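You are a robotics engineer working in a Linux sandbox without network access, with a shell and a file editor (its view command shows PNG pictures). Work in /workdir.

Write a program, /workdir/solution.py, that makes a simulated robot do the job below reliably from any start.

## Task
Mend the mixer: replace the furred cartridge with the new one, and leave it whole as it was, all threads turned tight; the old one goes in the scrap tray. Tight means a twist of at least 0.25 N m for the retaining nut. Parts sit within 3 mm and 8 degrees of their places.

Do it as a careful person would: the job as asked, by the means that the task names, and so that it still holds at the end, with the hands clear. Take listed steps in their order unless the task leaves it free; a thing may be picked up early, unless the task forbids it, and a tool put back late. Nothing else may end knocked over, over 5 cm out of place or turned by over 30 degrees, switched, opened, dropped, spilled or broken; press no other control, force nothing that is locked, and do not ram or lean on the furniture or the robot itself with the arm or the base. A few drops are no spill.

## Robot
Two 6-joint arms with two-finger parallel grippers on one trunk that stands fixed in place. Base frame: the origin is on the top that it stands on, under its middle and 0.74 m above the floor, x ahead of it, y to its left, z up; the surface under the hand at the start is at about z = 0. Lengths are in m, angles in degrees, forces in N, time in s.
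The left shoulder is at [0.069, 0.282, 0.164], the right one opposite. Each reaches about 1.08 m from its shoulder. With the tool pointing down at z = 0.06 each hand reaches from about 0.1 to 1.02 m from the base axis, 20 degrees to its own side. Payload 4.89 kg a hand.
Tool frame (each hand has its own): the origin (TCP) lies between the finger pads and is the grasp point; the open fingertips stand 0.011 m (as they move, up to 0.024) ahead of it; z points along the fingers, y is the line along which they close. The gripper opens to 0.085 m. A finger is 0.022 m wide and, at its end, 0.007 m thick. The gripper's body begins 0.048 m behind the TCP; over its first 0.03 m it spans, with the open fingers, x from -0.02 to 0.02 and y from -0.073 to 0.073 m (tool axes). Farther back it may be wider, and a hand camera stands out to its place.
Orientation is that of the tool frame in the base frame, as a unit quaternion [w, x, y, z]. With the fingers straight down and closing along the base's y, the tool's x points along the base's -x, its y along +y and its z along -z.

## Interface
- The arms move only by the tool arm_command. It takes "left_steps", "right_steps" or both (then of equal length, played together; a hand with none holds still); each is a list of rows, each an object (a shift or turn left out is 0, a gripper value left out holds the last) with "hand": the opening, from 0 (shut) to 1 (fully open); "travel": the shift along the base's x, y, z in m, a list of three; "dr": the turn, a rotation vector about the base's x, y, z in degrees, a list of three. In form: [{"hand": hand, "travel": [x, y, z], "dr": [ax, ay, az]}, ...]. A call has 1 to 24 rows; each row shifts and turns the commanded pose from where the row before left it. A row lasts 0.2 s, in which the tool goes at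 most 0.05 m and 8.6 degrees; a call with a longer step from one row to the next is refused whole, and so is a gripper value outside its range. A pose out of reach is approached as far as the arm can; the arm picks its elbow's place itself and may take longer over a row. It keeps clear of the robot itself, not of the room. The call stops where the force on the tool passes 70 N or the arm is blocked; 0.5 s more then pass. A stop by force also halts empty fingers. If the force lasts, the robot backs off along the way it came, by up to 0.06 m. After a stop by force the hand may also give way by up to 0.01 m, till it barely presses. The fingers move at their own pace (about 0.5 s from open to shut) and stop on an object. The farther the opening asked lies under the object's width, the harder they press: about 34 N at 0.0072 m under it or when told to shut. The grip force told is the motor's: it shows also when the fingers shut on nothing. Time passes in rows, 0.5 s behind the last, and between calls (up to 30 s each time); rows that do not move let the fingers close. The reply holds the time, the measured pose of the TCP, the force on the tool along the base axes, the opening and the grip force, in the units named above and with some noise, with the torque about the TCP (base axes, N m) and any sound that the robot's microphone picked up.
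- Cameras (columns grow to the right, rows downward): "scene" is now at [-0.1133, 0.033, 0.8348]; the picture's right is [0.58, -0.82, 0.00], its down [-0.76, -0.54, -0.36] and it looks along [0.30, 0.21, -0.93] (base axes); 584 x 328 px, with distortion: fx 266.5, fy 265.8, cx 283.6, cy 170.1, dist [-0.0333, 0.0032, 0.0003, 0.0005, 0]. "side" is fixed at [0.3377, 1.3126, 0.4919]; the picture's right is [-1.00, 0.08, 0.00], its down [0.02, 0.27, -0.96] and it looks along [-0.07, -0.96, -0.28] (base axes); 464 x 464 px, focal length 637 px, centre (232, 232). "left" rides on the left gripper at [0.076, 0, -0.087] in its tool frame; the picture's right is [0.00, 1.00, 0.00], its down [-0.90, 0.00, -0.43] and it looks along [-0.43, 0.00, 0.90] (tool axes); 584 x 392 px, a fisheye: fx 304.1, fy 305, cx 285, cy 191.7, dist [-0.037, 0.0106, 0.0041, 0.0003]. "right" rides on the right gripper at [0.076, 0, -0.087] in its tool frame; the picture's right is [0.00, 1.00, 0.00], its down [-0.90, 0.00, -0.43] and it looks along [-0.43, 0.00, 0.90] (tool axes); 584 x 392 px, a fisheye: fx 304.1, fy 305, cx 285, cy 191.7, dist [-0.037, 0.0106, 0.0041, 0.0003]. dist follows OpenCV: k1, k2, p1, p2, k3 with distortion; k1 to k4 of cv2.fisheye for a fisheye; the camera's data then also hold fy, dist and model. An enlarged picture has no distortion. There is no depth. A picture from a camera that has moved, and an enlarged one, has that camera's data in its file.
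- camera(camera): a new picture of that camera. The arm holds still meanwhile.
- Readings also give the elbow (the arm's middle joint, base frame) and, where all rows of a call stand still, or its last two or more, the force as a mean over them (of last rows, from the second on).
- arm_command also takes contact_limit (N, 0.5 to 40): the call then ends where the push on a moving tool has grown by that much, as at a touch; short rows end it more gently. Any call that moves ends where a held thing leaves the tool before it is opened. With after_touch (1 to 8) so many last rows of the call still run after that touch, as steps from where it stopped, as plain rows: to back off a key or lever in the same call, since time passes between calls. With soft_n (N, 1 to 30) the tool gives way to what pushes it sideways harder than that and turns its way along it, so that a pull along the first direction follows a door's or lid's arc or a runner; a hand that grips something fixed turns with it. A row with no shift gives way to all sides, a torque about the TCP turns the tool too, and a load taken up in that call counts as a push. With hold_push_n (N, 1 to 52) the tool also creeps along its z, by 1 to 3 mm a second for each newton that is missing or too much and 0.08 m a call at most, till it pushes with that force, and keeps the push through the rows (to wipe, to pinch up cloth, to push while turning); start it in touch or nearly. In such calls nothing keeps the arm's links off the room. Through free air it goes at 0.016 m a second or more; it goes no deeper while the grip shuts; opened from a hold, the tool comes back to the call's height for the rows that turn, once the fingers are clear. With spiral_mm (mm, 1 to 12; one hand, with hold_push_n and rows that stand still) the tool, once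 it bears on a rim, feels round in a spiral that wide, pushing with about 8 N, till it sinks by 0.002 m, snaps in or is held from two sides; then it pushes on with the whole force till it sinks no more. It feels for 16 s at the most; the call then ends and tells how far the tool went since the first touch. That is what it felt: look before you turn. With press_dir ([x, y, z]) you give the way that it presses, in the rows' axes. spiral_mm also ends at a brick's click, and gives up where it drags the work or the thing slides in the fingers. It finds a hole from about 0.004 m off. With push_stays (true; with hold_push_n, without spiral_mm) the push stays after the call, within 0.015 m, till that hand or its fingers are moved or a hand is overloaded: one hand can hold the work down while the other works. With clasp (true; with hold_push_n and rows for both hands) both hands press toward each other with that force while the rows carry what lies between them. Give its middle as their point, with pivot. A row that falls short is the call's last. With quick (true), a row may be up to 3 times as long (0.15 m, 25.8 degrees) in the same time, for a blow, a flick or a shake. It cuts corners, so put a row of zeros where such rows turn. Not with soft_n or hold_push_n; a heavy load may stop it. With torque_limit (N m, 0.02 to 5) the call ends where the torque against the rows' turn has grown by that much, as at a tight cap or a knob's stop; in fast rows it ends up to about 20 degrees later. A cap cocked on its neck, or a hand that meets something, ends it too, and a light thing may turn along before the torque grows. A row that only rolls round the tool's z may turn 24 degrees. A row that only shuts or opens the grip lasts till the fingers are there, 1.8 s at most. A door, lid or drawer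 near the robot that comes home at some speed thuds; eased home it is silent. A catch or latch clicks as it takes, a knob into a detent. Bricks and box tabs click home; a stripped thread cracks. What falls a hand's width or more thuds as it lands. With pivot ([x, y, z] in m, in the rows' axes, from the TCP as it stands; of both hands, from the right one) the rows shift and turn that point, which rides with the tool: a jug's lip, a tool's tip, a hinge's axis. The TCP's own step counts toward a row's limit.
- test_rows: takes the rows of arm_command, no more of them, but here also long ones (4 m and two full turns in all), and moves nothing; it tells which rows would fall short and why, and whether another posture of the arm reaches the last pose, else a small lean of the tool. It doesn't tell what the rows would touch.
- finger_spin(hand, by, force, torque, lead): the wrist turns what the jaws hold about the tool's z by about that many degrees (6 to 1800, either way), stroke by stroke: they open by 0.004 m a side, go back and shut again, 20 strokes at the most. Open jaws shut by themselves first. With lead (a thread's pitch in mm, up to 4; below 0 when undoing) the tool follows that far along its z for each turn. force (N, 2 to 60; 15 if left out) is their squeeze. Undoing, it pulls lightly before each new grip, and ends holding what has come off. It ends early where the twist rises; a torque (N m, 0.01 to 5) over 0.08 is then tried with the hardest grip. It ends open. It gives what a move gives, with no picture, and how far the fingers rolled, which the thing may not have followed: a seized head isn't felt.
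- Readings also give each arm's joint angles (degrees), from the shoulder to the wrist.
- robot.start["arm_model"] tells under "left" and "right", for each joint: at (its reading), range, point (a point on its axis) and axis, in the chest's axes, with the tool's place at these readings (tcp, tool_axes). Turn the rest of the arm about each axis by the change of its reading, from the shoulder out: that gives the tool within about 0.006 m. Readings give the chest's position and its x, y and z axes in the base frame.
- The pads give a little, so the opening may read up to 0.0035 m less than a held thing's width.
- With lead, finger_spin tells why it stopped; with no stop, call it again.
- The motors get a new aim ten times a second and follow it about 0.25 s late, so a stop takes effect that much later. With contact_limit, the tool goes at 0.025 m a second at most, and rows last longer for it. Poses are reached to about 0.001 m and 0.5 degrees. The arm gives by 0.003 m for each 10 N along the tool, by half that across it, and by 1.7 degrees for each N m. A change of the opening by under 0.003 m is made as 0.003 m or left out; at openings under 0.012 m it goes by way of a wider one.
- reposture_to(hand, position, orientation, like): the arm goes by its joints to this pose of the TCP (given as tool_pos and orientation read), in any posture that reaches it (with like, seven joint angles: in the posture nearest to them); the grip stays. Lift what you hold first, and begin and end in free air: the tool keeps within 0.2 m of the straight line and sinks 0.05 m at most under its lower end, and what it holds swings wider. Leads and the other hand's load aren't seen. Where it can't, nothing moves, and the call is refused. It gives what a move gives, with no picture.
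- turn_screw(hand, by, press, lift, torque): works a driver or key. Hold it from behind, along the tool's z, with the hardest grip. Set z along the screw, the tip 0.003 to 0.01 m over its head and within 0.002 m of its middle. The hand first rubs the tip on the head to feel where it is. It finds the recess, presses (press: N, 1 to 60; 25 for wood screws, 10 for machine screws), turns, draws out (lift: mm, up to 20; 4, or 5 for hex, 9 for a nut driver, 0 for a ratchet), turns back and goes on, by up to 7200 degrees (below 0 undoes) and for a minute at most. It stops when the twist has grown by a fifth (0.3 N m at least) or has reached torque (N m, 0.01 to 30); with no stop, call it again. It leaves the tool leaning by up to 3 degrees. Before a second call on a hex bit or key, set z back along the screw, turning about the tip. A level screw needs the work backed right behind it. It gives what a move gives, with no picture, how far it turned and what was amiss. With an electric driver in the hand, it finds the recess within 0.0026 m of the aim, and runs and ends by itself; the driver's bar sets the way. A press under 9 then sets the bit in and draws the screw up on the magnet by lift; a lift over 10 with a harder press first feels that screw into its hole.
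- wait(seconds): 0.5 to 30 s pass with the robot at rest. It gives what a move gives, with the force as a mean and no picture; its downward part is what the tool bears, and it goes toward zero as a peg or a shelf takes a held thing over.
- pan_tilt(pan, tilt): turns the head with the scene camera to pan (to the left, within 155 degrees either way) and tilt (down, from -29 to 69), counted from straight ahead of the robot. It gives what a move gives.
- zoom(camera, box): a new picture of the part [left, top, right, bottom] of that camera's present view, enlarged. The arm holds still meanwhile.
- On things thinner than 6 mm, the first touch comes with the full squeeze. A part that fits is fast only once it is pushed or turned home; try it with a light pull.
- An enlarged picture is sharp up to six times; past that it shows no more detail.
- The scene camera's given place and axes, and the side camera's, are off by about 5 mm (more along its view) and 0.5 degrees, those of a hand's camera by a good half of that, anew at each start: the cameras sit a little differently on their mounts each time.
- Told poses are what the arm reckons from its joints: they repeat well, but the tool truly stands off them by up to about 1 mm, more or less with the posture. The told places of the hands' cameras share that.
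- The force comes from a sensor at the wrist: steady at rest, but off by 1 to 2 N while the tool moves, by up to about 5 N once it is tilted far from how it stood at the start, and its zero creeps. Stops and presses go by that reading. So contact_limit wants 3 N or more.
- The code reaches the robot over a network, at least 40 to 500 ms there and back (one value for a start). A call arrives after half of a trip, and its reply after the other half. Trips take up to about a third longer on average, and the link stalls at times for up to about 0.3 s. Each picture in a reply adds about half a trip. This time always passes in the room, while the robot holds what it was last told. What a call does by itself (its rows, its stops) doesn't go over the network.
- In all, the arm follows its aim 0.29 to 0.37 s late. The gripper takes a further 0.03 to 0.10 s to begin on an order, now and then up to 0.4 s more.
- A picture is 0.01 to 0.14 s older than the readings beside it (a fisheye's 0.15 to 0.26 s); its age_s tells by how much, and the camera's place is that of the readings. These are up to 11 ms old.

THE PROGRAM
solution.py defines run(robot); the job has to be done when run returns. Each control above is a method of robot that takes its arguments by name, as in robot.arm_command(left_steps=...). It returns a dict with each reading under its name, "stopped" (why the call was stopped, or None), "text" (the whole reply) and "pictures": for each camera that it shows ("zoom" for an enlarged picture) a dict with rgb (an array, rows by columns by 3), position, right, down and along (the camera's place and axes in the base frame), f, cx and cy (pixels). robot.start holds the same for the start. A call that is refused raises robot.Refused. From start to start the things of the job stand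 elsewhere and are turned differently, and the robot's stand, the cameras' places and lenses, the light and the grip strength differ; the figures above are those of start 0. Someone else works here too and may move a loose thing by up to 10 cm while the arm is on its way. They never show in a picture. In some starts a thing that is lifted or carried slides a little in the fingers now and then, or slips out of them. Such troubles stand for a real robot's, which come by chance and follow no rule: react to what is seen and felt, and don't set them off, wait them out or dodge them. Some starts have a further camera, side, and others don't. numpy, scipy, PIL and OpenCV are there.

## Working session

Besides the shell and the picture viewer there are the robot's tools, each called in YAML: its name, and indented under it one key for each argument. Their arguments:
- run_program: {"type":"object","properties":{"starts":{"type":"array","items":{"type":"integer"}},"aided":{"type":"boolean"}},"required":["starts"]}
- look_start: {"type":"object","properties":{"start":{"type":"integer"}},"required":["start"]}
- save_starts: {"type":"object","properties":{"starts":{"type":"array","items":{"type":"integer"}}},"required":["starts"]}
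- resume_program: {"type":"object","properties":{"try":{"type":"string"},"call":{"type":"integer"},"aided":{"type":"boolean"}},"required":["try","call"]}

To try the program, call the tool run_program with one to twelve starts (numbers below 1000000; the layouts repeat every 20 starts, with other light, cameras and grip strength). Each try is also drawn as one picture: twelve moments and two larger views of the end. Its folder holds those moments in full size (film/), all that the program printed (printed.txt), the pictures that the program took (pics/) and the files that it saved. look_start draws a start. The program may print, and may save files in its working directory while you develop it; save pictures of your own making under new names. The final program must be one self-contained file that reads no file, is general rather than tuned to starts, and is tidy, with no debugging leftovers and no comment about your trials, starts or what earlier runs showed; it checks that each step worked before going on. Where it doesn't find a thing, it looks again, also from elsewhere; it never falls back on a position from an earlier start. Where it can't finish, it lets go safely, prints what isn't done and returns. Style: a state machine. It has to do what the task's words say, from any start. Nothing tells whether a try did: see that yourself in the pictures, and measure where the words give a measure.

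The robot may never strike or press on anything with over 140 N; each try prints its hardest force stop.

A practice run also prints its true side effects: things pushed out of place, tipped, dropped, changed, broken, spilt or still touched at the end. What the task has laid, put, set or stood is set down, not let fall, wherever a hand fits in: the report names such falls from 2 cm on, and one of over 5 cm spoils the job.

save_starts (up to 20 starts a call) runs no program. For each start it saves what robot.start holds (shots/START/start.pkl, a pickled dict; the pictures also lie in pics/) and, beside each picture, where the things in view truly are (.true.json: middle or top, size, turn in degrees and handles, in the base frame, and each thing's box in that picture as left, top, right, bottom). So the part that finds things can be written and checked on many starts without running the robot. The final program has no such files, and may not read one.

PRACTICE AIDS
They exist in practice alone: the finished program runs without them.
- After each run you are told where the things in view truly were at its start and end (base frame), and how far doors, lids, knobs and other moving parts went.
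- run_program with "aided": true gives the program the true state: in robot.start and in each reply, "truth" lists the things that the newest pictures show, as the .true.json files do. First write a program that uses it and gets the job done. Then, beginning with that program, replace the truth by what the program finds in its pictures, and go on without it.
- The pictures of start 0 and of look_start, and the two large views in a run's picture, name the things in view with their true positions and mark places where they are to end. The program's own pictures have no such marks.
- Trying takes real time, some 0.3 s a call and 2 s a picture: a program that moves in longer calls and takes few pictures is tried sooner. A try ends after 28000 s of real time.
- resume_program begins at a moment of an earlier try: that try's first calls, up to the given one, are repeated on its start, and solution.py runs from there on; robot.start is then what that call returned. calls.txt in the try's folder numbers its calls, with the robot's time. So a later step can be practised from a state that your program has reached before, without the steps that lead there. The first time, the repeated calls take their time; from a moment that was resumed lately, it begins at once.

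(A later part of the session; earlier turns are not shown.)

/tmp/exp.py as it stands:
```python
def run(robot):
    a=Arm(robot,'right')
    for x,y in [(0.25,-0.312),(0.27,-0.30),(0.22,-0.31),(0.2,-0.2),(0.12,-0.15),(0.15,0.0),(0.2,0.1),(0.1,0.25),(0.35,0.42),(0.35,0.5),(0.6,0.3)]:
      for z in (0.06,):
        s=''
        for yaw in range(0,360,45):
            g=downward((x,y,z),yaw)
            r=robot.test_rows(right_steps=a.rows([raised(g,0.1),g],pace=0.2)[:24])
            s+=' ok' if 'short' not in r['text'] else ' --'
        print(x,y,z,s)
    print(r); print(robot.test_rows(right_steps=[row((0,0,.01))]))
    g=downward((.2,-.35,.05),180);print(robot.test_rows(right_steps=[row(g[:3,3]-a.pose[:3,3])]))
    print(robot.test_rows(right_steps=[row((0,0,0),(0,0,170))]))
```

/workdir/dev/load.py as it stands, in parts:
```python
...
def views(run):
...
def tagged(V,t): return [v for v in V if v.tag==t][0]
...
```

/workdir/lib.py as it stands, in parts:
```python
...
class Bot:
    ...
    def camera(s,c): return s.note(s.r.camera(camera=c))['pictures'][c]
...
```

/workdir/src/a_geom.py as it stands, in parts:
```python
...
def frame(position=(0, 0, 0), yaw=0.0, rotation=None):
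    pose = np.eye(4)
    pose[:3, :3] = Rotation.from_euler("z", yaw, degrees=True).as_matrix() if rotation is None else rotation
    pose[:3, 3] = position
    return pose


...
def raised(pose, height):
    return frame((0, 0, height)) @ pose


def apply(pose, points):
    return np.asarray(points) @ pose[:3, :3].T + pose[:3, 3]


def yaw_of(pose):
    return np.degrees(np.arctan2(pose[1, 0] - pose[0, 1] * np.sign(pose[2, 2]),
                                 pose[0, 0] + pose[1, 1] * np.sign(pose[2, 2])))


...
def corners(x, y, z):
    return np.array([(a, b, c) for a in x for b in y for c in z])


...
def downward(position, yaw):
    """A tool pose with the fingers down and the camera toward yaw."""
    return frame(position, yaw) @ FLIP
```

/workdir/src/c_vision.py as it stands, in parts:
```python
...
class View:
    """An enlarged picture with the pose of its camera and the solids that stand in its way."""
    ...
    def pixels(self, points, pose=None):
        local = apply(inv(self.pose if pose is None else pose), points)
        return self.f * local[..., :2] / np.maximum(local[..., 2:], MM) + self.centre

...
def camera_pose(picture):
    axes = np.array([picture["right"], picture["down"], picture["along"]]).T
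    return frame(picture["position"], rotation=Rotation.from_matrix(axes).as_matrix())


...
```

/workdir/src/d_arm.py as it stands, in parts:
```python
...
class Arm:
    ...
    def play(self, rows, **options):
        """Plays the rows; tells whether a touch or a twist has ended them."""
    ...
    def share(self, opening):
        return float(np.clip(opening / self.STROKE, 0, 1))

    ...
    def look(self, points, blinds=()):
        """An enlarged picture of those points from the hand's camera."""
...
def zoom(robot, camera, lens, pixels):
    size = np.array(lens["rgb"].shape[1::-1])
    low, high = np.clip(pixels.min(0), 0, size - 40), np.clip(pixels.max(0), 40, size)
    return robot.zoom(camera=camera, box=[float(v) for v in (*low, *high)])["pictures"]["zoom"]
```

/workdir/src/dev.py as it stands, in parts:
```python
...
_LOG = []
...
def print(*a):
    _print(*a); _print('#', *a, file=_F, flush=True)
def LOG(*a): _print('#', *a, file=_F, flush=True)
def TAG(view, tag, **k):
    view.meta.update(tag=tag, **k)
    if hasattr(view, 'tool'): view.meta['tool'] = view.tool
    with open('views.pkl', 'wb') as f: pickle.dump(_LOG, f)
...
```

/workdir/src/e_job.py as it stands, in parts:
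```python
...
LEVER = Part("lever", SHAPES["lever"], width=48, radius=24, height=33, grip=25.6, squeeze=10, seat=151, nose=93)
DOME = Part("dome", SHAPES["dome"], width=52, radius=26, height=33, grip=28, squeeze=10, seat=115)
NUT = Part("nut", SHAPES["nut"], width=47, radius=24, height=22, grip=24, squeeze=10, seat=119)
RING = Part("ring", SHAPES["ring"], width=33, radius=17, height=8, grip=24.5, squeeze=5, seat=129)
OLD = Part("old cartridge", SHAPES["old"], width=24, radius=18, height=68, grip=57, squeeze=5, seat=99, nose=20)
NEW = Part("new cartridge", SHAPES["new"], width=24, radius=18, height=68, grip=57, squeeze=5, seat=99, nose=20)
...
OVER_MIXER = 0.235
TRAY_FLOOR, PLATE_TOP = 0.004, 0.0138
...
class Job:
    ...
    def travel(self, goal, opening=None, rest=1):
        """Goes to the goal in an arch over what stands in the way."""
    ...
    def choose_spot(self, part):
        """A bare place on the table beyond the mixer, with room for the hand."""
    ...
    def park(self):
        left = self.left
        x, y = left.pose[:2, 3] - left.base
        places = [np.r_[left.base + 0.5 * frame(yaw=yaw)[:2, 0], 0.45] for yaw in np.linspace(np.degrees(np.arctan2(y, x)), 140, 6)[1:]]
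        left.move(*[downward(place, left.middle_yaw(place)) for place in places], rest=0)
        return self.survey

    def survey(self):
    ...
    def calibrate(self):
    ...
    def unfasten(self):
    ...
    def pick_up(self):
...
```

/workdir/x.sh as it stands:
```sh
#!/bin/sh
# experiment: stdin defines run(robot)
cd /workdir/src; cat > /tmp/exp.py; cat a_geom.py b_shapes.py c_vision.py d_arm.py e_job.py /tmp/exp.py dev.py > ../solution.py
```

```bash
cd /workdir; sed -n 225,312p runs/026_start1/trace.txt | cut -c1-220; sed -n 1,24p runs/026_start1/trace.txt | cut -c1-200
```

```text
        true furred cartridge [0.247, -0.312, 0.038] yaw -45.0 tilt 0
 119 arm_com r n=1 d=[ 0.  0. 45.] r=[-0. -0. -0.]   -> t=197.1 p=[0.2479, -0.3109, 0.1061] j6=-52.8 F=[0.3, -0.7, -0.7] M=[0.08, 0.04, 0.0] w=0.0408 g=0.0
# == new cartridge on 197.1 call 119
 120 test_ro r n=7 d=[-39.9 538.9 -45.1] r=[ -0.1  -0.4 -45. ]  
        >> every row is in reach
 121 arm_com r n=17 d=[-39.9 538.9  22.9] r=[ -0.1  -0.4 -45. ] [85.0]  -> t=201.8 p=[0.2077, 0.2272, 0.1297] j6=65.8 F=[0.3, -0.9, 1.3] M=[0.15, 0.04, 0.0] w=0.0851 g=0.0
 122 zoom camera=right box=[120.56  31.71 450.41 300.78]
#   loose 0.77 0.87 [206.2 231.8   4. ] 172.5
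 123 test_ro r n=2 d=[ -1.5   4.6 -68.7] r=[ 0.2 -0.  -7.3]  
        >> every row is in reach
 124 arm_com r n=3 d=[-1.5  4.6  2.3] r=[ 0.2 -0.  -7.3] [85.0]  -> t=204.5 p=[0.2069, 0.2323, 0.1317] j6=73.3 F=[0.3, 0.0, 0.0] M=[0.0, 0.02, 0.02] w=0.0851 g=0.1
 125 zoom camera=right box=[191.71  95.9  373.1  260.34]
#   loose 0.87 0.94 [206.4 231.9   4. ] 172.4
 126 test_ro r n=2 d=[ -0.5  -0.4 -70.7] r=[-0.2  0.   0. ]  
        >> every row is in reach
 127 arm_com r n=1 d=[ -0.5  -0.4 -24.7] r=[-0.2  0.   0. ] [40.0]  -> t=207.2 p=[0.2059, 0.2315, 0.1072] j6=73.4 F=[0.1, -0.2, -0.3] M=[0.04, 0.02, 0.02] w=0.0408 g=0.0
 128 arm_com r n=10 d=[  0.5   0.4 -46.2] r=[ 0.2 -0.  -0.1]  contact_limit=8 -> t=210.2 p=[0.2068, 0.2315, 0.0618] j6=73.3 F=[0.3, -0.9, 0.0] M=[0.11, 0.03, 0.02] w=0.0408 g=0.2
 129 arm_com r n=1 d=[0 0 0] r=[0 0 0] [19.0]  -> t=211.5 p=[0.2067, 0.2316, 0.0619] j6=73.3 F=[0.2, -0.3, 0.1] M=[0.03, 0.03, 0.01] w=0.024 g=31.6
 130 arm_com r n=1 d=[ 0.  0. 30.] r=[-0.  0. -0.]   -> t=212.6 p=[0.2067, 0.2318, 0.091] j6=73.3 F=[0.1, -0.3, -0.2] M=[0.04, 0.0, -0.01] w=0.024 g=30.8
        true new cartridge [0.205, 0.232, 0.067] yaw -98.0 tilt 0
 131 arm_com r n=9 d=[  50.1 -225.5  144. ] r=[0.2 0.  3.8]   -> t=215.3 p=[0.2569, 0.0065, 0.2357] j6=52.4 F=[-0.3, -0.1, -0.1] M=[0.01, -0.05, 0.0] w=0.024 g=31.6
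        true new cartridge [0.255, 0.007, 0.212] yaw -94.0 tilt 0
 132 zoom camera=right box=[198.79  18.44 365.77 195.11]
        true new cartridge [0.255, 0.007, 0.212] yaw -94.0 tilt 1
#   mixer 1.0 [0.15 0.12 0.13] -0.01
 133 zoom camera=right box=[194.56 146.69 375.71 326.57]
#   held 0.82 [0.09 0.5  0.4 ] [ 0.1  0.  -0.1]
 134 arm_com r n=2 d=[  0.2  -0.3 -47.3] r=[-0.5  0.1  0.2]   -> t=217.7 p=[0.257, 0.0053, 0.1882] j6=52.5 F=[0.4, -0.8, 0.1] M=[0.1, 0.04, 0.01] w=0.024 g=31.5
        true new cartridge [0.256, 0.006, 0.164] yaw -94.0 tilt 0
 135 arm_com r n=15 d=[  0.1   0.9 -35.8] r=[0.1 0.  0.2]  contact_limit=6 -> t=221.6 p=[0.2573, 0.0065, 0.1569] j6=52.1 F=[-0.5, -0.5, 1.2] M=[-0.01, -0.13, 0.03] w=0.024 g=31.3
        STOP stopped in row 15 (right hand): the force on the tool changed by as much as was asked; the commanded pose now lies on the row's line, as far along as the tool got
        true new cartridge [0.256, 0.007, 0.133] yaw -94.0 tilt 0
#   seat True [0.2 0.3 0.5] [-0.5 -0.5  1.2]
 136 arm_com r n=1 d=[0 0 0] r=[0 0 0] [40.0]  -> t=222.9 p=[0.2573, 0.0065, 0.1568] j6=52.1 F=[-0.3, -0.2, 0.9] M=[0.03, -0.06, 0.03] w=0.0403 g=0.0
 137 arm_com r n=2 d=[ 0.   0.  78.2] r=[-0.  0.  0.]   -> t=224.2 p=[0.2574, 0.0069, 0.235] j6=52.1 F=[0.0, -0.2, -0.1] M=[0.03, -0.01, 0.0] w=0.0403 g=0.2
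 138 arm_com r n=3 d=[-0.8 -0.7 -0. ] r=[ 0.2  0.1 -0.4]   -> t=225.8 p=[0.2574, 0.007, 0.2351] j6=52.6 F=[0.2, -0.2, 0.0] M=[0.03, 0.02, 0.01] w=0.0403 g=0.0
 139 zoom camera=right box=[200.08  17.64 367.41 194.61]
#   mixer 1.0 [-0.24 -0.13 -0.02] -0.01
 140 zoom camera=right box=[229.81 116.44 336.3  231.16]
#   seated 0.94 [-0.1  -0.5   0.64] [0.  0.2 0.2]
# == ring on 225.8 call 140
 141 test_ro r n=4 d=[ 101.9 -150.7 -210.6] r=[ 0.2 -0.   3.8]  
        >> every row is in reach
 142 arm_com r n=9 d=[ 101.9 -150.7 -167.1] r=[ 0.2 -0.   3.8] [85.0]  -> t=229.9 p=[0.3579, -0.1443, 0.0677] j6=23.5 F=[0.4, 0.1, 0.1] M=[-0.02, 0.05, 0.01] w=0.0851 g=0.1
 143 zoom camera=right box=[196.79 116.98 373.36 262.06]
#   loose 0.97 1.0 [ 359.2 -143.9    0. ] 179.9
 144 test_ro r n=2 d=[  1.3   0.4 -43.2] r=[-0.  -0.3  0. ]  
        >> every row is in reach
 145 arm_com r n=1 d=[  1.3   0.4 -24.7] r=[-0.  -0.3  0. ] [49.0]  -> t=232.5 p=[0.3595, -0.144, 0.043] j6=23.6 F=[-0.1, -0.3, 0.9] M=[0.05, -0.01, 0.01] w=0.0493 g=0.1
 146 arm_com r n=4 d=[ -0.3   0.1 -18.5] r=[-0.1  0.3  0. ]  contact_limit=8 -> t=234.2 p=[0.3594, -0.1439, 0.0252] j6=23.5 F=[-0.4, 0.1, 0.3] M=[-0.01, -0.05, 0.03] w=0.0493 g=0.0
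 147 arm_com r n=1 d=[0 0 0] r=[0 0 0] [28.0]  -> t=235.6 p=[0.3593, -0.144, 0.0253] j6=23.5 F=[0.1, -0.2, 1.8] M=[0.04, -0.01, 0.03] w=0.0333 g=36.4
 148 arm_com r n=1 d=[ 0.  0. 30.] r=[ 0.  0. -0.]   -> t=236.7 p=[0.3594, -0.1441, 0.0554] j6=23.5 F=[0.1, -0.4, -0.7] M=[0.06, -0.01, 0.02] w=0.0333 g=35.9
        true thrust ring [0.359, -0.144, 0.034] yaw -90.0 tilt 0
 149 arm_com r n=9 d=[-102.6  150.4  179.6] r=[-0.  -0.3 -3.6]   -> t=239.4 p=[0.2561, 0.0062, 0.2348] j6=52.4 F=[0.2, -0.6, -0.4] M=[0.09, 0.01, 0.02] w=0.0333 g=35.9
        true thrust ring [0.256, 0.006, 0.214] yaw -94.0 tilt 0
 150 zoom camera=right box=[199.98  18.75 367.54 195.42]
#   mixer 1.0 [0.34 0.19 0.14] 0.01
 151 zoom camera=right box=[213.65 172.22 354.4  284.74]
#   held 0.89 [ 0.4  -0.01  0.59] [-0.  -0.9  0. ]
 152 arm_com r n=2 d=[  0.6  -0.1 -38.2] r=[-0.2 -0.4 -0.1]   -> t=241.8 p=[0.2573, 0.0064, 0.196] j6=52.7 F=[-0.8, -0.5, 0.3] M=[0.08, -0.1, 0.01] w=0.0333 g=36.4
        true thrust ring [0.257, 0.006, 0.175] yaw -94.0 tilt 1
 153 arm_com r n=19 d=[ -0.6  -0.3 -46.4] r=[ 0.4  0.2 -0.2]  contact_limit=6 -> t=246.7 p=[0.2573, 0.0064, 0.1542] j6=52.5 F=[0.5, -0.3, 0.5] M=[0.03, 0.05, 0.02] w=0.0333 g=35.4
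        STOP stopped in row 19 (right hand): the force on the tool changed by as much as was asked; the commanded pose now lies on the row's line, as far along as the tool got
        true thrust ring [0.257, 0.007, 0.133] yaw -94.0 tilt 0
#   seat True [0.6 0.3 0.6] [ 0.5 -0.3  0.5]
 154 arm_com r n=1 d=[0 0 0] r=[0 0 0] [49.3]  -> t=247.9 p=[0.2573, 0.0064, 0.1542] j6=52.3 F=[0.1, -0.9, 0.4] M=[0.11, 0.03, 0.02] w=0.0493 g=0.1
        true thrust ring [0.257, 0.006, 0.133] yaw -94.0 tilt 0
 155 arm_com r n=2 d=[ 0.   0.  80.8] r=[ 0. -0. -0.]   -> t=249.3 p=[0.2572, 0.0066, 0.2355] j6=52.3 F=[0.3, -0.6, -0.3] M=[0.08, 0.03, 0.0] w=0.0493 g=0.0
 156 arm_com r n=3 d=[-0.7 -0.5 -0.5] r=[-0.1  0.3 -0.1]   -> t=250.8 p=[0.2563, 0.0056, 0.2349] j6=52.3 F=[0.3, -0.6, 0.6] M=[0.09, 0.03, 0.02] w=0.0493 g=0.1
 157 zoom camera=right box=[200.34  18.21 367.86 194.96]
#   mixer 1.0 [-0.07 -0.25  0.06] -0.02
 158 zoom camera=right box=[240.67 127.7  329.06 208.25]
#   seated 0.8 [-0.31 -0.31  0.55] [ 0.  -0.1 -0. ]
# == nut on 250.8 call 158
 159 test_ro r n=4 d=[ 251.3   -8.8 -210.9] r=[-0.1  0.1  3.4]  
        >> every row is in reach
 160 arm_com r n=9 d=[ 251.3   -8.8 -152.9] r=[-0.1  0.1  3.4] [85.0]  -> t=255.0 p=[0.5078, -0.0033, 0.082] j6=30.8 F=[-0.1, -0.9, 0.3] M=[0.11, -0.02, 0.01] w=0.0851 g=0.0
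        true mixer leaflet [0.514, 0.284, 0.133] yaw -87.0 tilt 0
 161 zoom camera=right box=[182.92  98.01 386.94 266.78]
#   loose 0.86 0.97 [507.7  -3.2   0. ] 179.8
 162 test_ro r n=2 d=[ -0.1   0.1 -58. ] r=[ 0.3 -0.   0.1]  
        >> every row is in reach
 163 arm_com r n=1 d=[ -0.1   0.1 -25. ] r=[ 0.3 -0.   0.1] [63.0]  -> t=257.6 p=[0.5078, -0.0032, 0.0571] j6=30.6 F=[-0.1, 0.0, 0.4] M=[0.0, -0.01, 0.01] w=0.0632 g=0.0
 164 arm_com r n=7 d=[ -0.1   0.  -33.1] r=[-0.2  0.   0.1]  contact_limit=8 -> t=259.9 p=[0.5076, -0.0031, 0.024] j6=30.6 F=[-0.4, -0.6, 0.5] M=[0.07, -0.07, 0.03] w=0.0632 g=0.0
 165 arm_com r n=1 d=[0 0 0] r=[0 0 0] [37.0]  -> t=261.2 p=[0.5076, -0.0031, 0.0242] j6=30.7 F=[-0.6, -0.5, 0.7] M=[0.02, -0.05, 0.02] w=0.0472 g=49.6
 166 arm_com r n=1 d=[ 0.  0. 30.] r=[ 0. -0.  0.]   -> t=262.3 p=[0.5078, -0.0033, 0.0539] j6=30.6 F=[0.2, -0.9, -0.3] M=[0.14, 0.01, 0.0] w=0.0472 g=49.6
        true retaining nut [0.507, -0.003, 0.041] yaw 150.0 tilt 0
 167 arm_com r n=10 d=[-251.2    9.7  181.1] r=[-0.3  0.  -3.4]   -> t=265.2 p=[0.257, 0.0058, 0.2352] j6=52.2 F=[0.0, -0.6, -0.4] M=[0.09, -0.01, 0.0] w=0.0472 g=49.4
   1 arm_com l n=24 d=[-353.   803.7  103.1] r=[ 0.   0.  99.1]   -> t=5.6 p=[0.1126, 0.893, 0.4498] j6=-1.0 F=[0.7, -0.1, 0.5] M=[0.06, 0.08, 0.0] w=0.0851 g=0.1
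        true guest room mixer [0.233, 0.008, 0.064] yaw -94.0 tilt 0
        true new cartridge [0.205, 0.232, 0.038] yaw -98.0 tilt 0
        true dome cover [0.257, 0.007, 0.131] yaw -94.0 tilt 0
        true tap lever [0.223, 0.009, 0.167] yaw -94.0 tilt 0
        true scrap tray [0.25, -0.311, 0.015] yaw -85.0 tilt 0
   2 arm_com l n=11 d=[-436.  -151.9    0. ] r=[ 0.   0.  56.3]   -> t=8.7 p=[-0.3237, 0.7416, 0.4499] j6=-0.1 F=[-0.3, 0.5, 0.6] M=[-0.06, -0.04, -0.02] w=0.0851 g=0.0
   3 arm_com r n=7 d=[-43.4 267.4  57.5] r=[ 0.  0. -0.]   -> t=11.0 p=[0.4499, 0.0003, 0.42] j6=33.7 F=[0.1, 0.1, 0.0] M=[0.0, 0.0, 0.01] w=0.0851 g=0.0
        true mixer leaflet [0.497, 0.277, 0.133] yaw -90.0 tilt 0
   4 pan_til pan=0 tilt=62 -> t=12.4 p=[0.4499, 0.0002, 0.42] j6=33.6 F=[0.2, -0.1, -0.2] M=[0.03, 0.0, 0.0] w=0.0851 g=0.0
   5 camera camera=scene
   6 zoom camera=scene box=[120.34 100.22 407.62 246.03]
# survey [0.75 0.94 0.58 0.95 0.86] [0.2582 0.0065] 176
   7 arm_com r n=9 d=[-191.7    6.2 -170. ] r=[ 0.2  0.1 -4. ]   -> t=16.4 p=[0.2582, 0.0063, 0.2503] j6=52.2 F=[0.5, -0.2, 0.1] M=[0.04, 0.05, 0.02] w=0.0851 g=0.1
        true spares tray [0.206, 0.232, 0.006] yaw -98.0 tilt 0
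   8 zoom camera=right box=[203.42  19.65 367.33 237.88]
   9 arm_com r n=4 d=[0. 0. 0.] r=[ 0.  0. 72.]   -> t=18.7 p=[0.2583, 0.0064, 0.2502] j6=-19.7 F=[-0.1, -0.6, 0.4] M=[0.1, -0.03, 0.03] w=0.0851 g=0.2
  10 arm_com r n=1 d=[0 0 0] r=[0 0 0]   -> t=19.8 p=[0.2582, 0.0064, 0.2502] j6=-19.6 F=[-0.1, -0.2, 0.4] M=[0.05, -0.03, 0.03] w=0.0851 g=0.0
  11 zoom camera=right box=[188.88  22.33 402.16 248.58]
  12 arm_com r n=7 d=[0. 0. 0.] r=[   0.    0. -144.]   -> t=22.6 p=[0.2586, 0.0063, 0.2501] j6=124.6 F=[0.1, -0.7, 0.5] M=[0.1, 0.0, 0.02] w=0.0851 g=0.0
  13 arm_com r n=1 d=[0 0 0] r=[0 0 0]   -> t=23.7 p=[0.2586, 0.0063, 0.2501] j6=124.5 F=[0.3, -1.2, 0.3] M=[0.16, 0.03, 0.02] w=0.0851 g=0.0
  14 zoom camera=right box=[166.37  21.21 379.97 247.65]
# cal 0.94 [ 0.4  2.3 -8.7] [-0.44  0.2   0.09] [ 0.2566  0.0063 -0.    ] 176.4
  15 arm_com r n=4 d=[0. 0. 0.] r=[ 0.   0.  71.8]   -> t=26.1 p=[0.2585, 0.0063, 0.2501] j6=52.7 F=[0.3, 0.3, -0.1] M=[-0.05, 0.02, 0.01] w=0.0851 g=0.0
```

```bash
cd /workdir; sed -n 140,162p runs/026_start1/trace.txt | cut -c1-220; ls shots | head -30; ls shots/0 shots/0/pics; cat shots/1/pics/*scene*.true.json | head -c 3000
```

```text
        true retaining nut [0.256, 0.006, 0.149] yaw -23.0 tilt 0
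  78 arm_com r n=1 d=[ 0.   0.  37.6] r=[-0.  0.  0.]   -> t=135.3 p=[0.2565, 0.0059, 0.1999] j6=-138.1 F=[0.2, -0.7, -1.3] M=[0.08, 0.01, 0.0] w=0.0477 g=50.0
        true retaining nut [0.256, 0.006, 0.186] yaw -23.0 tilt 0
  79 arm_com r n=6 d=[0. 0. 0.] r=[   0.    0. -108.]   -> t=137.4 p=[0.2572, 0.0056, 0.2001] j6=-30.3 F=[0.6, -0.4, -0.5] M=[0.04, 0.06, -0.01] w=0.0477 g=50.9
        true retaining nut [0.257, 0.006, 0.187] yaw -131.0 tilt 0
  80 test_ro r n=4 d=[ 250.8   -9.6 -176.1] r=[ -0.2  -0.6 -78.8]  
        >> every row is in reach
  81 arm_com r n=12 d=[ 250.8   -9.6 -141.1] r=[ -0.2  -0.6 -78.8]   -> t=141.0 p=[0.5081, -0.0032, 0.0582] j6=30.3 F=[0.0, -0.4, -0.7] M=[0.02, -0.02, 0.01] w=0.0477 g=50.8
        true retaining nut [0.508, -0.003, 0.045] yaw 151.0 tilt 1
  82 zoom camera=right box=[184.71 158.61 383.44 314.94]
        true retaining nut [0.508, -0.003, 0.045] yaw 151.0 tilt 0
#   held 0.91 [-0.    0.27 -0.18] [ 0.5  0.1 -0. ]
  83 arm_com r n=1 d=[ -0.1  -0.8 -26. ] r=[ 0.9  0.3 -0.2]   -> t=142.6 p=[0.5079, -0.0048, 0.032] j6=30.2 F=[0.5, -0.4, 0.1] M=[0.06, 0.06, 0.01] w=0.0477 g=51.0
        true retaining nut [0.508, -0.005, 0.019] yaw 150.0 tilt 1
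  84 arm_com r n=14 d=[  0.1   0.8 -13.8] r=[0.1 0.1 0.2]  contact_limit=4 -> t=145.6 p=[0.5075, -0.0031, 0.0246] j6=30.4 F=[0.1, -1.0, 0.8] M=[0.12, 0.02, 0.03] w=0.0477 g=51.0
        STOP stopped in row 11 (right hand): the force on the tool changed by as much as was asked; the commanded pose now lies on the row's line, as far along as the tool got
        true retaining nut [0.508, -0.003, 0.011] yaw 150.0 tilt 1
#   laid [ 0.508 -0.004  0.   ] [-0.4  0.8  0.4]
  85 arm_com r n=1 d=[0 0 0] r=[0 0 0] [63.7]  -> t=146.9 p=[0.5075, -0.0031, 0.0246] j6=30.4 F=[0.3, -1.0, 0.6] M=[0.14, 0.03, 0.03] w=0.0637 g=0.1
        true retaining nut [0.508, -0.003, 0.011] yaw 150.0 tilt 0
  86 arm_com r n=1 d=[ 0.  0. 45.] r=[0. 0. 0.]   -> t=148.0 p=[0.5076, -0.0033, 0.0692] j6=30.4 F=[0.3, 0.3, -0.3] M=[-0.03, 0.0, 0.0] w=0.0637 g=0.0
# == ring off 148.0 call 86
  87 arm_com r n=9 d=[-251.1    9.6  165.8] r=[-0.5  0.2 -3.4]   -> t=150.8 p=[0.2563, 0.0061, 0.2359] j6=51.7 F=[0.4, -1.2, -0.2] M=[0.19, 0.05, 0.01] w=0.0637 g=0.0
0
1
10
11
12
13
14
15
16
17
18
19
2
3
4
5
6
7
8
9
shots/0:
pics
start.pkl

shots/0/pics:
000_left.json
000_left.png
000_left.true.json
000_right.json
000_right.png
000_right.true.json
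000_scene.json
000_scene.png
000_scene.true.json
000_side.json
000_side.png
000_side.true.json
{"time_s": 0.0, "things": [{"name": "guest room mixer", "centre": [0.233, 0.008, 0.064], "size": [0.15, 0.188, 0.127], "yaw": -94.0, "tilt": 0, "foot_top_z": [0.0, 0.127], "box": [257, 156, 296, 200]}, {"name": "new cartridge", "centre": [0.205, 0.232, 0.038], "size": [0.035, 0.037, 0.068], "yaw": -98.0, "tilt": 0, "foot_top_z": [0.004, 0.072], "box": [213, 179, 225, 192]}, {"name": "dome cover", "centre": [0.257, 0.007, 0.131], "size": [0.052, 0.052, 0.032], "yaw": -94.0, "tilt": 0, "foot_top_z": [0.115, 0.148], "box": [268, 157, 284, 167]}, {"name": "tap lever", "centre": [0.223, 0.009, 0.167], "size": [0.048, 0.116, 0.032], "yaw": -94.0, "tilt": 0, "foot_top_z": [0.151, 0.184], "box": [269, 147, 284, 178]}, {"name": "scrap", "top": [0.25, -0.311, 0.004], "size": [0.124, 0.114], "yaw": -85.0}, {"name": "plant bay light switch", "centre": [0.41, -0.555, 0.344], "handles": [[0.406, -0.555, 0.346]], "moves": "turns", "axis": [0.0, 1.0, 0.0], "pivot": [0.416, -0.555, 0.343], "now": 18.0, "shut_open": [0.0, 18.0], "box": [445, 65, 475, 84]}, {"name": "mixer leaflet", "centre": [0.497, 0.277, 0.133], "size": [0.42, 0.193, 0.265], "yaw": -90.0, "tilt": 0, "foot_top_z": [0.0, 0.265], "box": [135, 67, 262, 145]}, {"name": "scrap tray", "centre": [0.25, -0.311, 0.015], "size": [0.13, 0.12, 0.03], "yaw": -85.0, "tilt": 0, "foot_top_z": [0.0, 0.03], "box": [338, 154, 378, 187]}]}
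```

```bash
cd /workdir; python3 - <<'E'
exec(open('dev/load.py').read())
import glob
ims=[]
for r in ['026_start1','026_start3','026_start4','026_start5','026_start6','026_start7']:
    V=views(r); v=tagged(V,'survey'); ims.append(np.array(Image.open(v.file).convert('RGB')))
    print(ims[-1].shape)
ims=[cv2.resize(i,(780,int(780*i.shape[0]/i.shape[1]))) for i in ims]
h=max(i.shape[0] for i in ims)
W=np.zeros((h*3,1560,3),np.uint8)
for k,i in enumerate(ims): W[k//2*h:k//2*h+i.shape[0],k%2*780:k%2*780+780]=i
Image.fromarray(W).save('v/a.png')
E
```

```text
(327, 584, 3)
(327, 584, 3)
(327, 584, 3)
(327, 584, 3)
(327, 584, 3)
(327, 584, 3)
```

View /workdir/v/a.png

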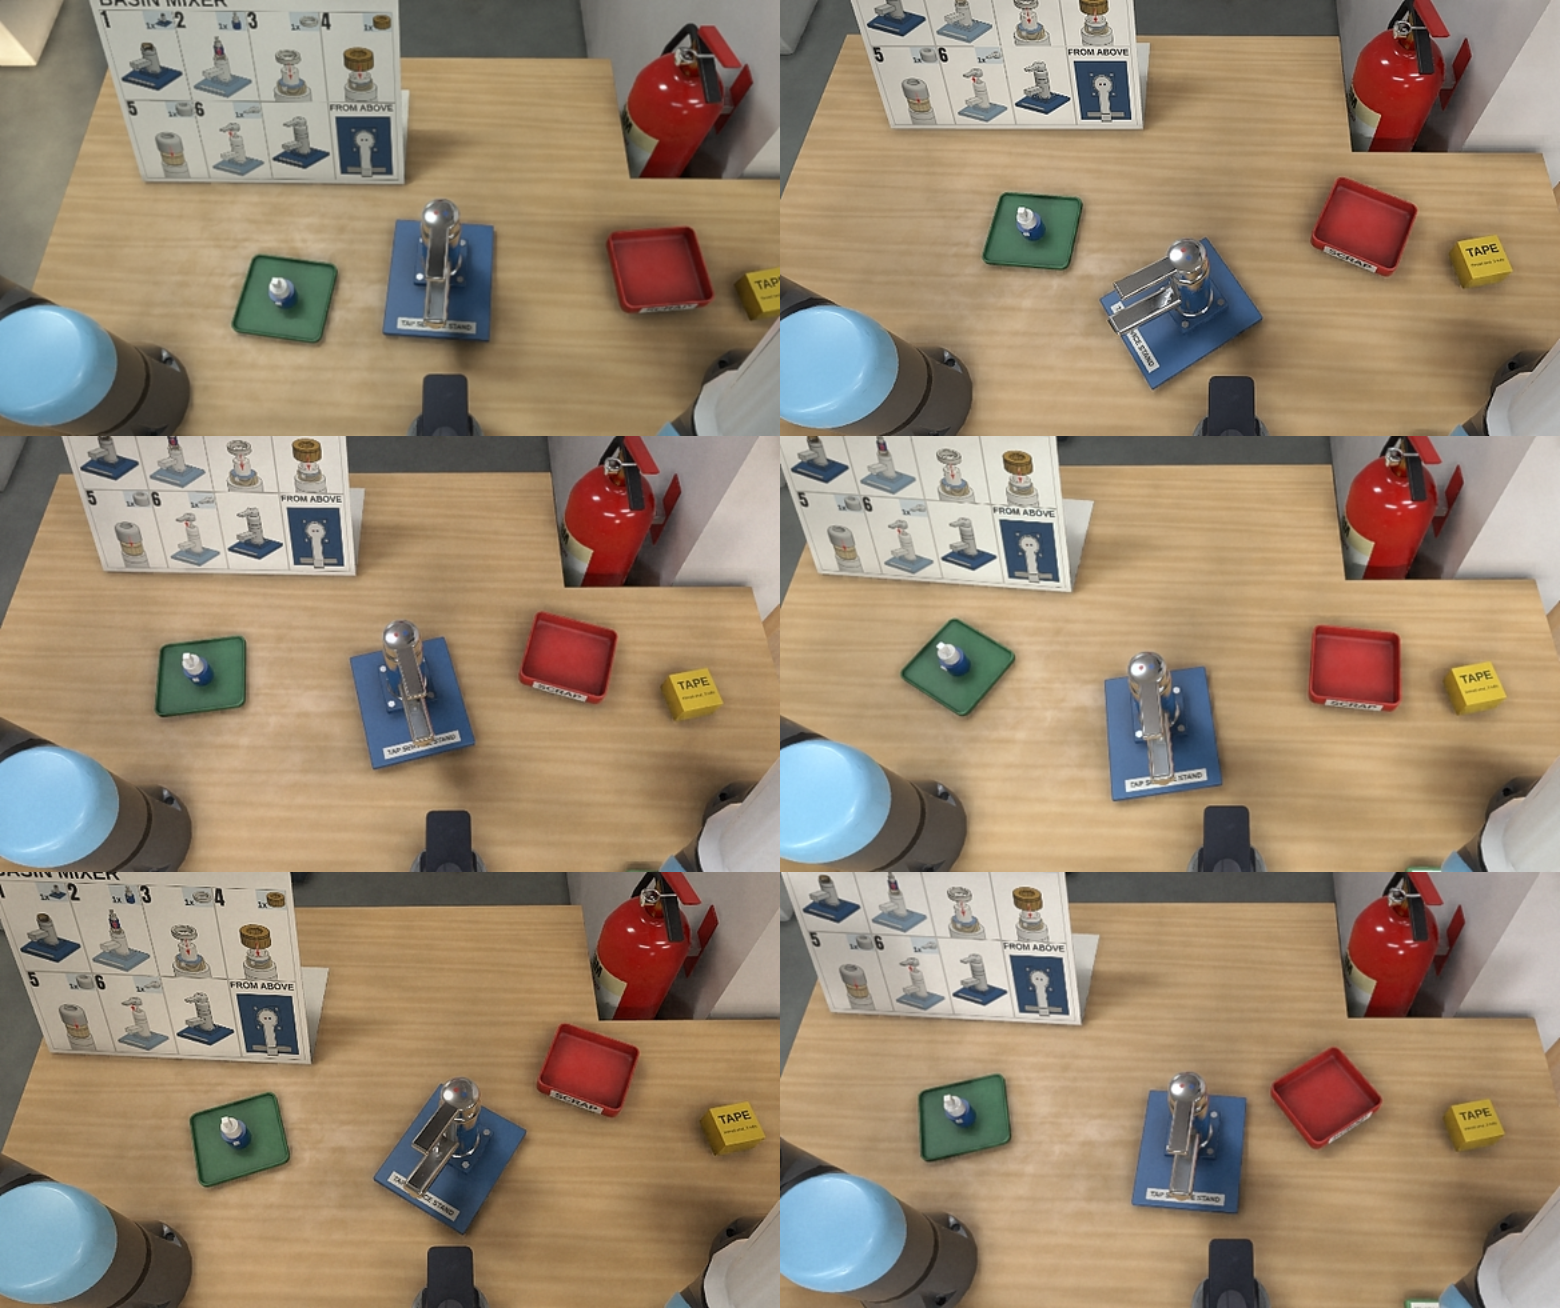

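```bash
cd /workdir; grep -l 'left the tool' runs/*/trace.txt runs/*/printed.txt runs/*/calls.txt 2>/dev/null; for f in $(grep -l 'left the tool' runs/*/trace.txt); do echo "== $f"; grep -B7 -A7 'left the tool' $f | cut -c1-230; done; ls runs | wc -l; ls runs | tr '\n' ' '
```

```text
runs/022_start0/trace.txt
runs/026_start4/trace.txt
runs/026_start5/trace.txt
== runs/022_start0/trace.txt
 128 arm_com r n=1 d=[-10.9  -0.3  -9.4] r=[0.1 0.2 0. ] [49.0]  -> t=213.4 p=[0.4271, 0.0639, 0.0435] j6=39.8 F=[0.4, 0.4, 0.9] M=[-0.04, 0.07, 0.04] w=0.0492 g=0.1
 129 arm_com r n=4 d=[  0.1   0.6 -19. ] r=[-0.5 -0.2  0. ]  contact_limit=8 -> t=215.0 p=[0.4273, 0.0649, 0.0242] j6=39.6 F=[0.4, -0.3, 1.3] M=[0.07, 0.07, 0.02] w=0.0492 g=0.1
 130 arm_com r n=1 d=[0 0 0] r=[0 0 0] [28.0]  -> t=216.2 p=[0.4273, 0.065, 0.0243] j6=39.6 F=[0.3, -0.2, 1.1] M=[0.06, 0.05, 0.02] w=0.0333 g=19.7
        true thrust ring [0.427, 0.065, 0.004] yaw -90.0 tilt 0
 131 arm_com r n=1 d=[ 0.  0. 30.] r=[-0.  0.  0.]   -> t=217.2 p=[0.427, 0.0646, 0.0549] j6=39.6 F=[0.0, 0.3, -0.3] M=[-0.02, 0.02, 0.01] w=0.0333 g=19.6
        true thrust ring [0.426, 0.065, 0.034] yaw -90.0 tilt 0
 132 arm_com r n=13 d=[-180.2   39.   180.1] r=[  0.2   0.2 -59.3]   -> t=219.3 p=[0.3358, 0.0846, 0.1882] j6=77.6 F=[-0.1, -0.4, 1.0] M=[0.06, 0.01, 0.02] w=0.0281 g=0.1
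        STOP stopped in row 7 (right hand): the held thing left the tool; the commanded pose is now the measured one
        >> heard: thud
        true thrust ring [0.372, 0.079, 0.004] yaw -108.0 tilt 0
# ~~~~~~^^
  File "solution.py", line 606, in over_mixer
    self.travel(self.mixer @ downward((0, 0, OVER_MIXER), 0), rest=2)
    ~~~~~~~~~~~^^^^^^^^^^^^^^^^^^^^^^^^^^^^^^^^^^^^^^^^^^^^^^^^^^^^^^
  File "solution.py", line 603, in travel
== runs/026_start4/trace.txt
  79 arm_com r n=1 d=[ 0.   0.  37.5] r=[-0.  0.  0.]   -> t=126.5 p=[0.2785, 0.058, 0.1998] j6=-137.9 F=[0.9, -0.6, -0.9] M=[0.1, 0.13, 0.02] w=0.0477 g=46.9
        true retaining nut [0.279, 0.058, 0.187] yaw -3.0 tilt 0
  80 arm_com r n=6 d=[0. 0. 0.] r=[   0.     0.  -107.9]   -> t=128.5 p=[0.2789, 0.058, 0.2005] j6=-30.2 F=[0.5, 0.1, -0.7] M=[0.0, 0.07, 0.0] w=0.0477 g=47.0
        true retaining nut [0.279, 0.058, 0.187] yaw -111.0 tilt 0
  81 test_ro r n=4 d=[ 169.1  -46.  -176.5] r=[  0.6   0.  -80.9]  
        >> every row is in reach
  82 arm_com r n=13 d=[ 169.1  -46.  -141.5] r=[  0.6   0.1 -80.9]   -> t=131.2 p=[0.4142, 0.0213, 0.1099] j6=21.1 F=[0.6, -0.1, -0.8] M=[0.0, 0.07, 0.01] w=0.0365 g=0.1
        STOP stopped in row 10 (right hand): the held thing left the tool; the commanded pose is now the measured one
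        >> heard: thud
        true retaining nut [0.401, 0.094, 0.011] yaw 129.0 tilt 0
# !! Slipped('the nut has left the fingers')
# the nut has left the fingers
# == nut off 131.2 call 82
  83 arm_com r n=4 d=[ 0.   0.  90.1] r=[  0.   -0.1 -16.4] [85.0]  -> t=132.9 p=[0.414, 0.0213, 0.2005] j6=37.5 F=[1.2, 0.1, -0.3] M=[-0.01, 0.15, -0.01] w=0.0851 g=0.1
  84 zoom camera=right box=[116.02   0.   452.66 269.62]
== runs/026_start5/trace.txt
  80 arm_com r n=13 d=[0.  0.  1.2] r=[  0.    0.  287.6]   -> t=136.5 p=[0.2238, 0.0946, 0.1479] j6=-137.7 F=[-0.1, 0.2, -0.2] M=[0.05, 0.05, -0.01] w=0.0472 g=56.9
        true retaining nut [0.224, 0.094, 0.134] yaw -12.0 tilt 0
  81 arm_com r n=4 d=[0.  0.  2.5] r=[0. 0. 0.]   -> t=138.2 p=[0.2239, 0.0945, 0.1501] j6=-137.6 F=[0.2, -0.2, -0.9] M=[0.05, 0.01, -0.01] w=0.0472 g=56.2
        true retaining nut [0.224, 0.094, 0.137] yaw -12.0 tilt 0
  82 arm_com r n=7 d=[ 0.  0. 12.] r=[-0. -0. -0.]  contact_limit=8 -> t=140.5 p=[0.2238, 0.0942, 0.1618] j6=-137.6 F=[0.2, -0.1, -1.2] M=[0.0, 0.02, -0.03] w=0.0472 g=56.7
        true retaining nut [0.223, 0.094, 0.148] yaw -12.0 tilt 0
  83 arm_com r n=1 d=[ 0.   0.  38.2] r=[ 0. -0. -0.]   -> t=141.8 p=[0.2239, 0.0943, 0.2005] j6=-137.6 F=[0.0, -0.1, -0.3] M=[0.02, -0.02, -0.02] w=0.0369 g=0.0
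        STOP stopped in row 1 (right hand): the held thing left the tool; the commanded pose is now the measured one
        true thrust ring [0.223, 0.095, 0.133] yaw -82.0 tilt 0
        true retaining nut [0.223, 0.094, 0.134] yaw -12.0 tilt 0
# !! Slipped('the nut has left the fingers')
# the nut has left the fingers
# == nut off 141.8 call 83
  84 arm_com r n=24 d=[ 0.   0.  -0.5] r=[   0.5   -0.2 -195.7] [85.0]  -> t=147.6 p=[0.2236, 0.0943, 0.2004] j6=58.0 F=[0.2, -0.1, -0.1] M=[0.01, 0.05, -0.04] w=0.0853 g=0.1
  85 arm_com r n=2 d=[0 0 0] r=[0 0 0]   -> t=148.9 p=[0.2236, 0.0943, 0.2004] j6=57.9 F=[0.3, 0.0, 0.0] M=[0.0, 0.05, -0.03] w=0.0853 g=0.1
41
002_start6 003_start6 004_start6 005_start6 006_start6 007_start6 008_start6 009_start6 010_start6 011_start6 012_start6 013_start6 014_start6 015_start6 016_start6 017_start1 017_start12 017_start7 018_start3 018_start7 019_start0 019_start16 019_start19 020_start0 020_start16 020_start19 021_start0 022_start0 022_start7 023_start7 024_start0 024_start1 024_start2 024_start7 025_start1 026_start1 026_start3 026_start4 026_start5 026_start6 026_start7 
```

```bash
cd /workdir
./x.sh <<'E'
def TRUE(job, name):
    key = {'lever':'tap lever','dome':'dome cover','nut':'retaining nut','ring':'thrust ring','old cartridge':'furred cartridge','new cartridge':'new cartridge'}[name]
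    for v in reversed(_LOG[-3:]):
        for t in v['truth'] or []:
            if t['name'] == key: return t
def run(robot):
    job = Job(robot); arm = job.arm
    rng = np.random.default_rng(int(abs(robot.start['right_tool_pos'][0])*1e4))
    job.park(); job.survey(); job.calibrate()
    def drop(part, goal):
        real = arm.move
        def move(*goals, opening=None, rest=1):
            rows = arm.rows(goals); k = rng.integers(0, len(rows) - 1)
            rows = rows[:k + 3]; rows[k] = dict(rows[k], hand=arm.share(part.width + 0.02)); arm.load = None
            z = [arm.height + sum(r['travel'][2] for r in rows[:k + 1])][0]
            arm.play(rows); LOG('drop', part.name, 'row', k, 'z', round(z, 3), arm.sounds[-1:])
        arm.move = move; job.travel(goal); arm.move = real
        at = arm.pose
        arm.move(raised(arm.pose, max(0.0, OVER_MIXER - arm.height)), downward((0.45, 0, 0.42), 180), opening=0.085)
        lens = robot.camera(camera="scene")["pictures"]["scene"]
        picture = zoom(robot, "scene", lens, View(lens, camera_pose(lens)).pixels(corners((0.05, 0.75), (-0.44, 0.58), (0,))))
        TAG(View(picture, camera_pose(picture)), 'scene ' + part.name, at=at, mixer=job.mixer)
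        t = TRUE(job, part.name)
        c = np.array(t['centre']) if t else at[:3, 3]
        for z, half, off in ((0.28, 0.15, 0.05), (0.235 if norm(c[:2] - job.mixer[:2, 3]) < 0.13 else 0.12, 0.05, 0.0)):
            p = np.r_[c[:2] + rng.uniform(-off, off, 2), z]
            arm.move(downward(p, 180), rest=2)
            v = arm.look(np.r_[p[:2], 0] + corners((-half, half), (-half, half), (0, max(c[2] * 1.3, 0.03))))
            TAG(v, f'drop {part.name} {half}', mixer=job.mixer)
            t = TRUE(job, part.name)
            if t: c = np.array(t['centre'])
        arm.move(raised(arm.pose, 0.25 - arm.height), rest=0)
        loc = apply(inv(job.mixer), c)
        print(part.name, 'at', (loc * 1000).round(), 'tilt', t and t['tilt'])
        job.places[part] = frame([c[0], c[1], 0])
        return c[2] < 0.1
    for part in (LEVER, DOME, NUT, RING, OLD):
        job.unfasten()
        spot = frame([*job.scrap[:2, 3], TRAY_FLOOR], 180) if part is OLD else job.choose_spot(part)
        if part is not LEVER: spot = spot @ frame(yaw=yaw_of(arm.pose @ job.held) - yaw_of(arm.pose))
        if not drop(part, raised(spot, 0.035) @ inv(job.held)): return
        job.steps.pop(0)
    job.pick_up()
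    drop(NEW, job.mixer @ downward((0, 0, OVER_MIXER), 0))
E
```

```text
(no output)
```

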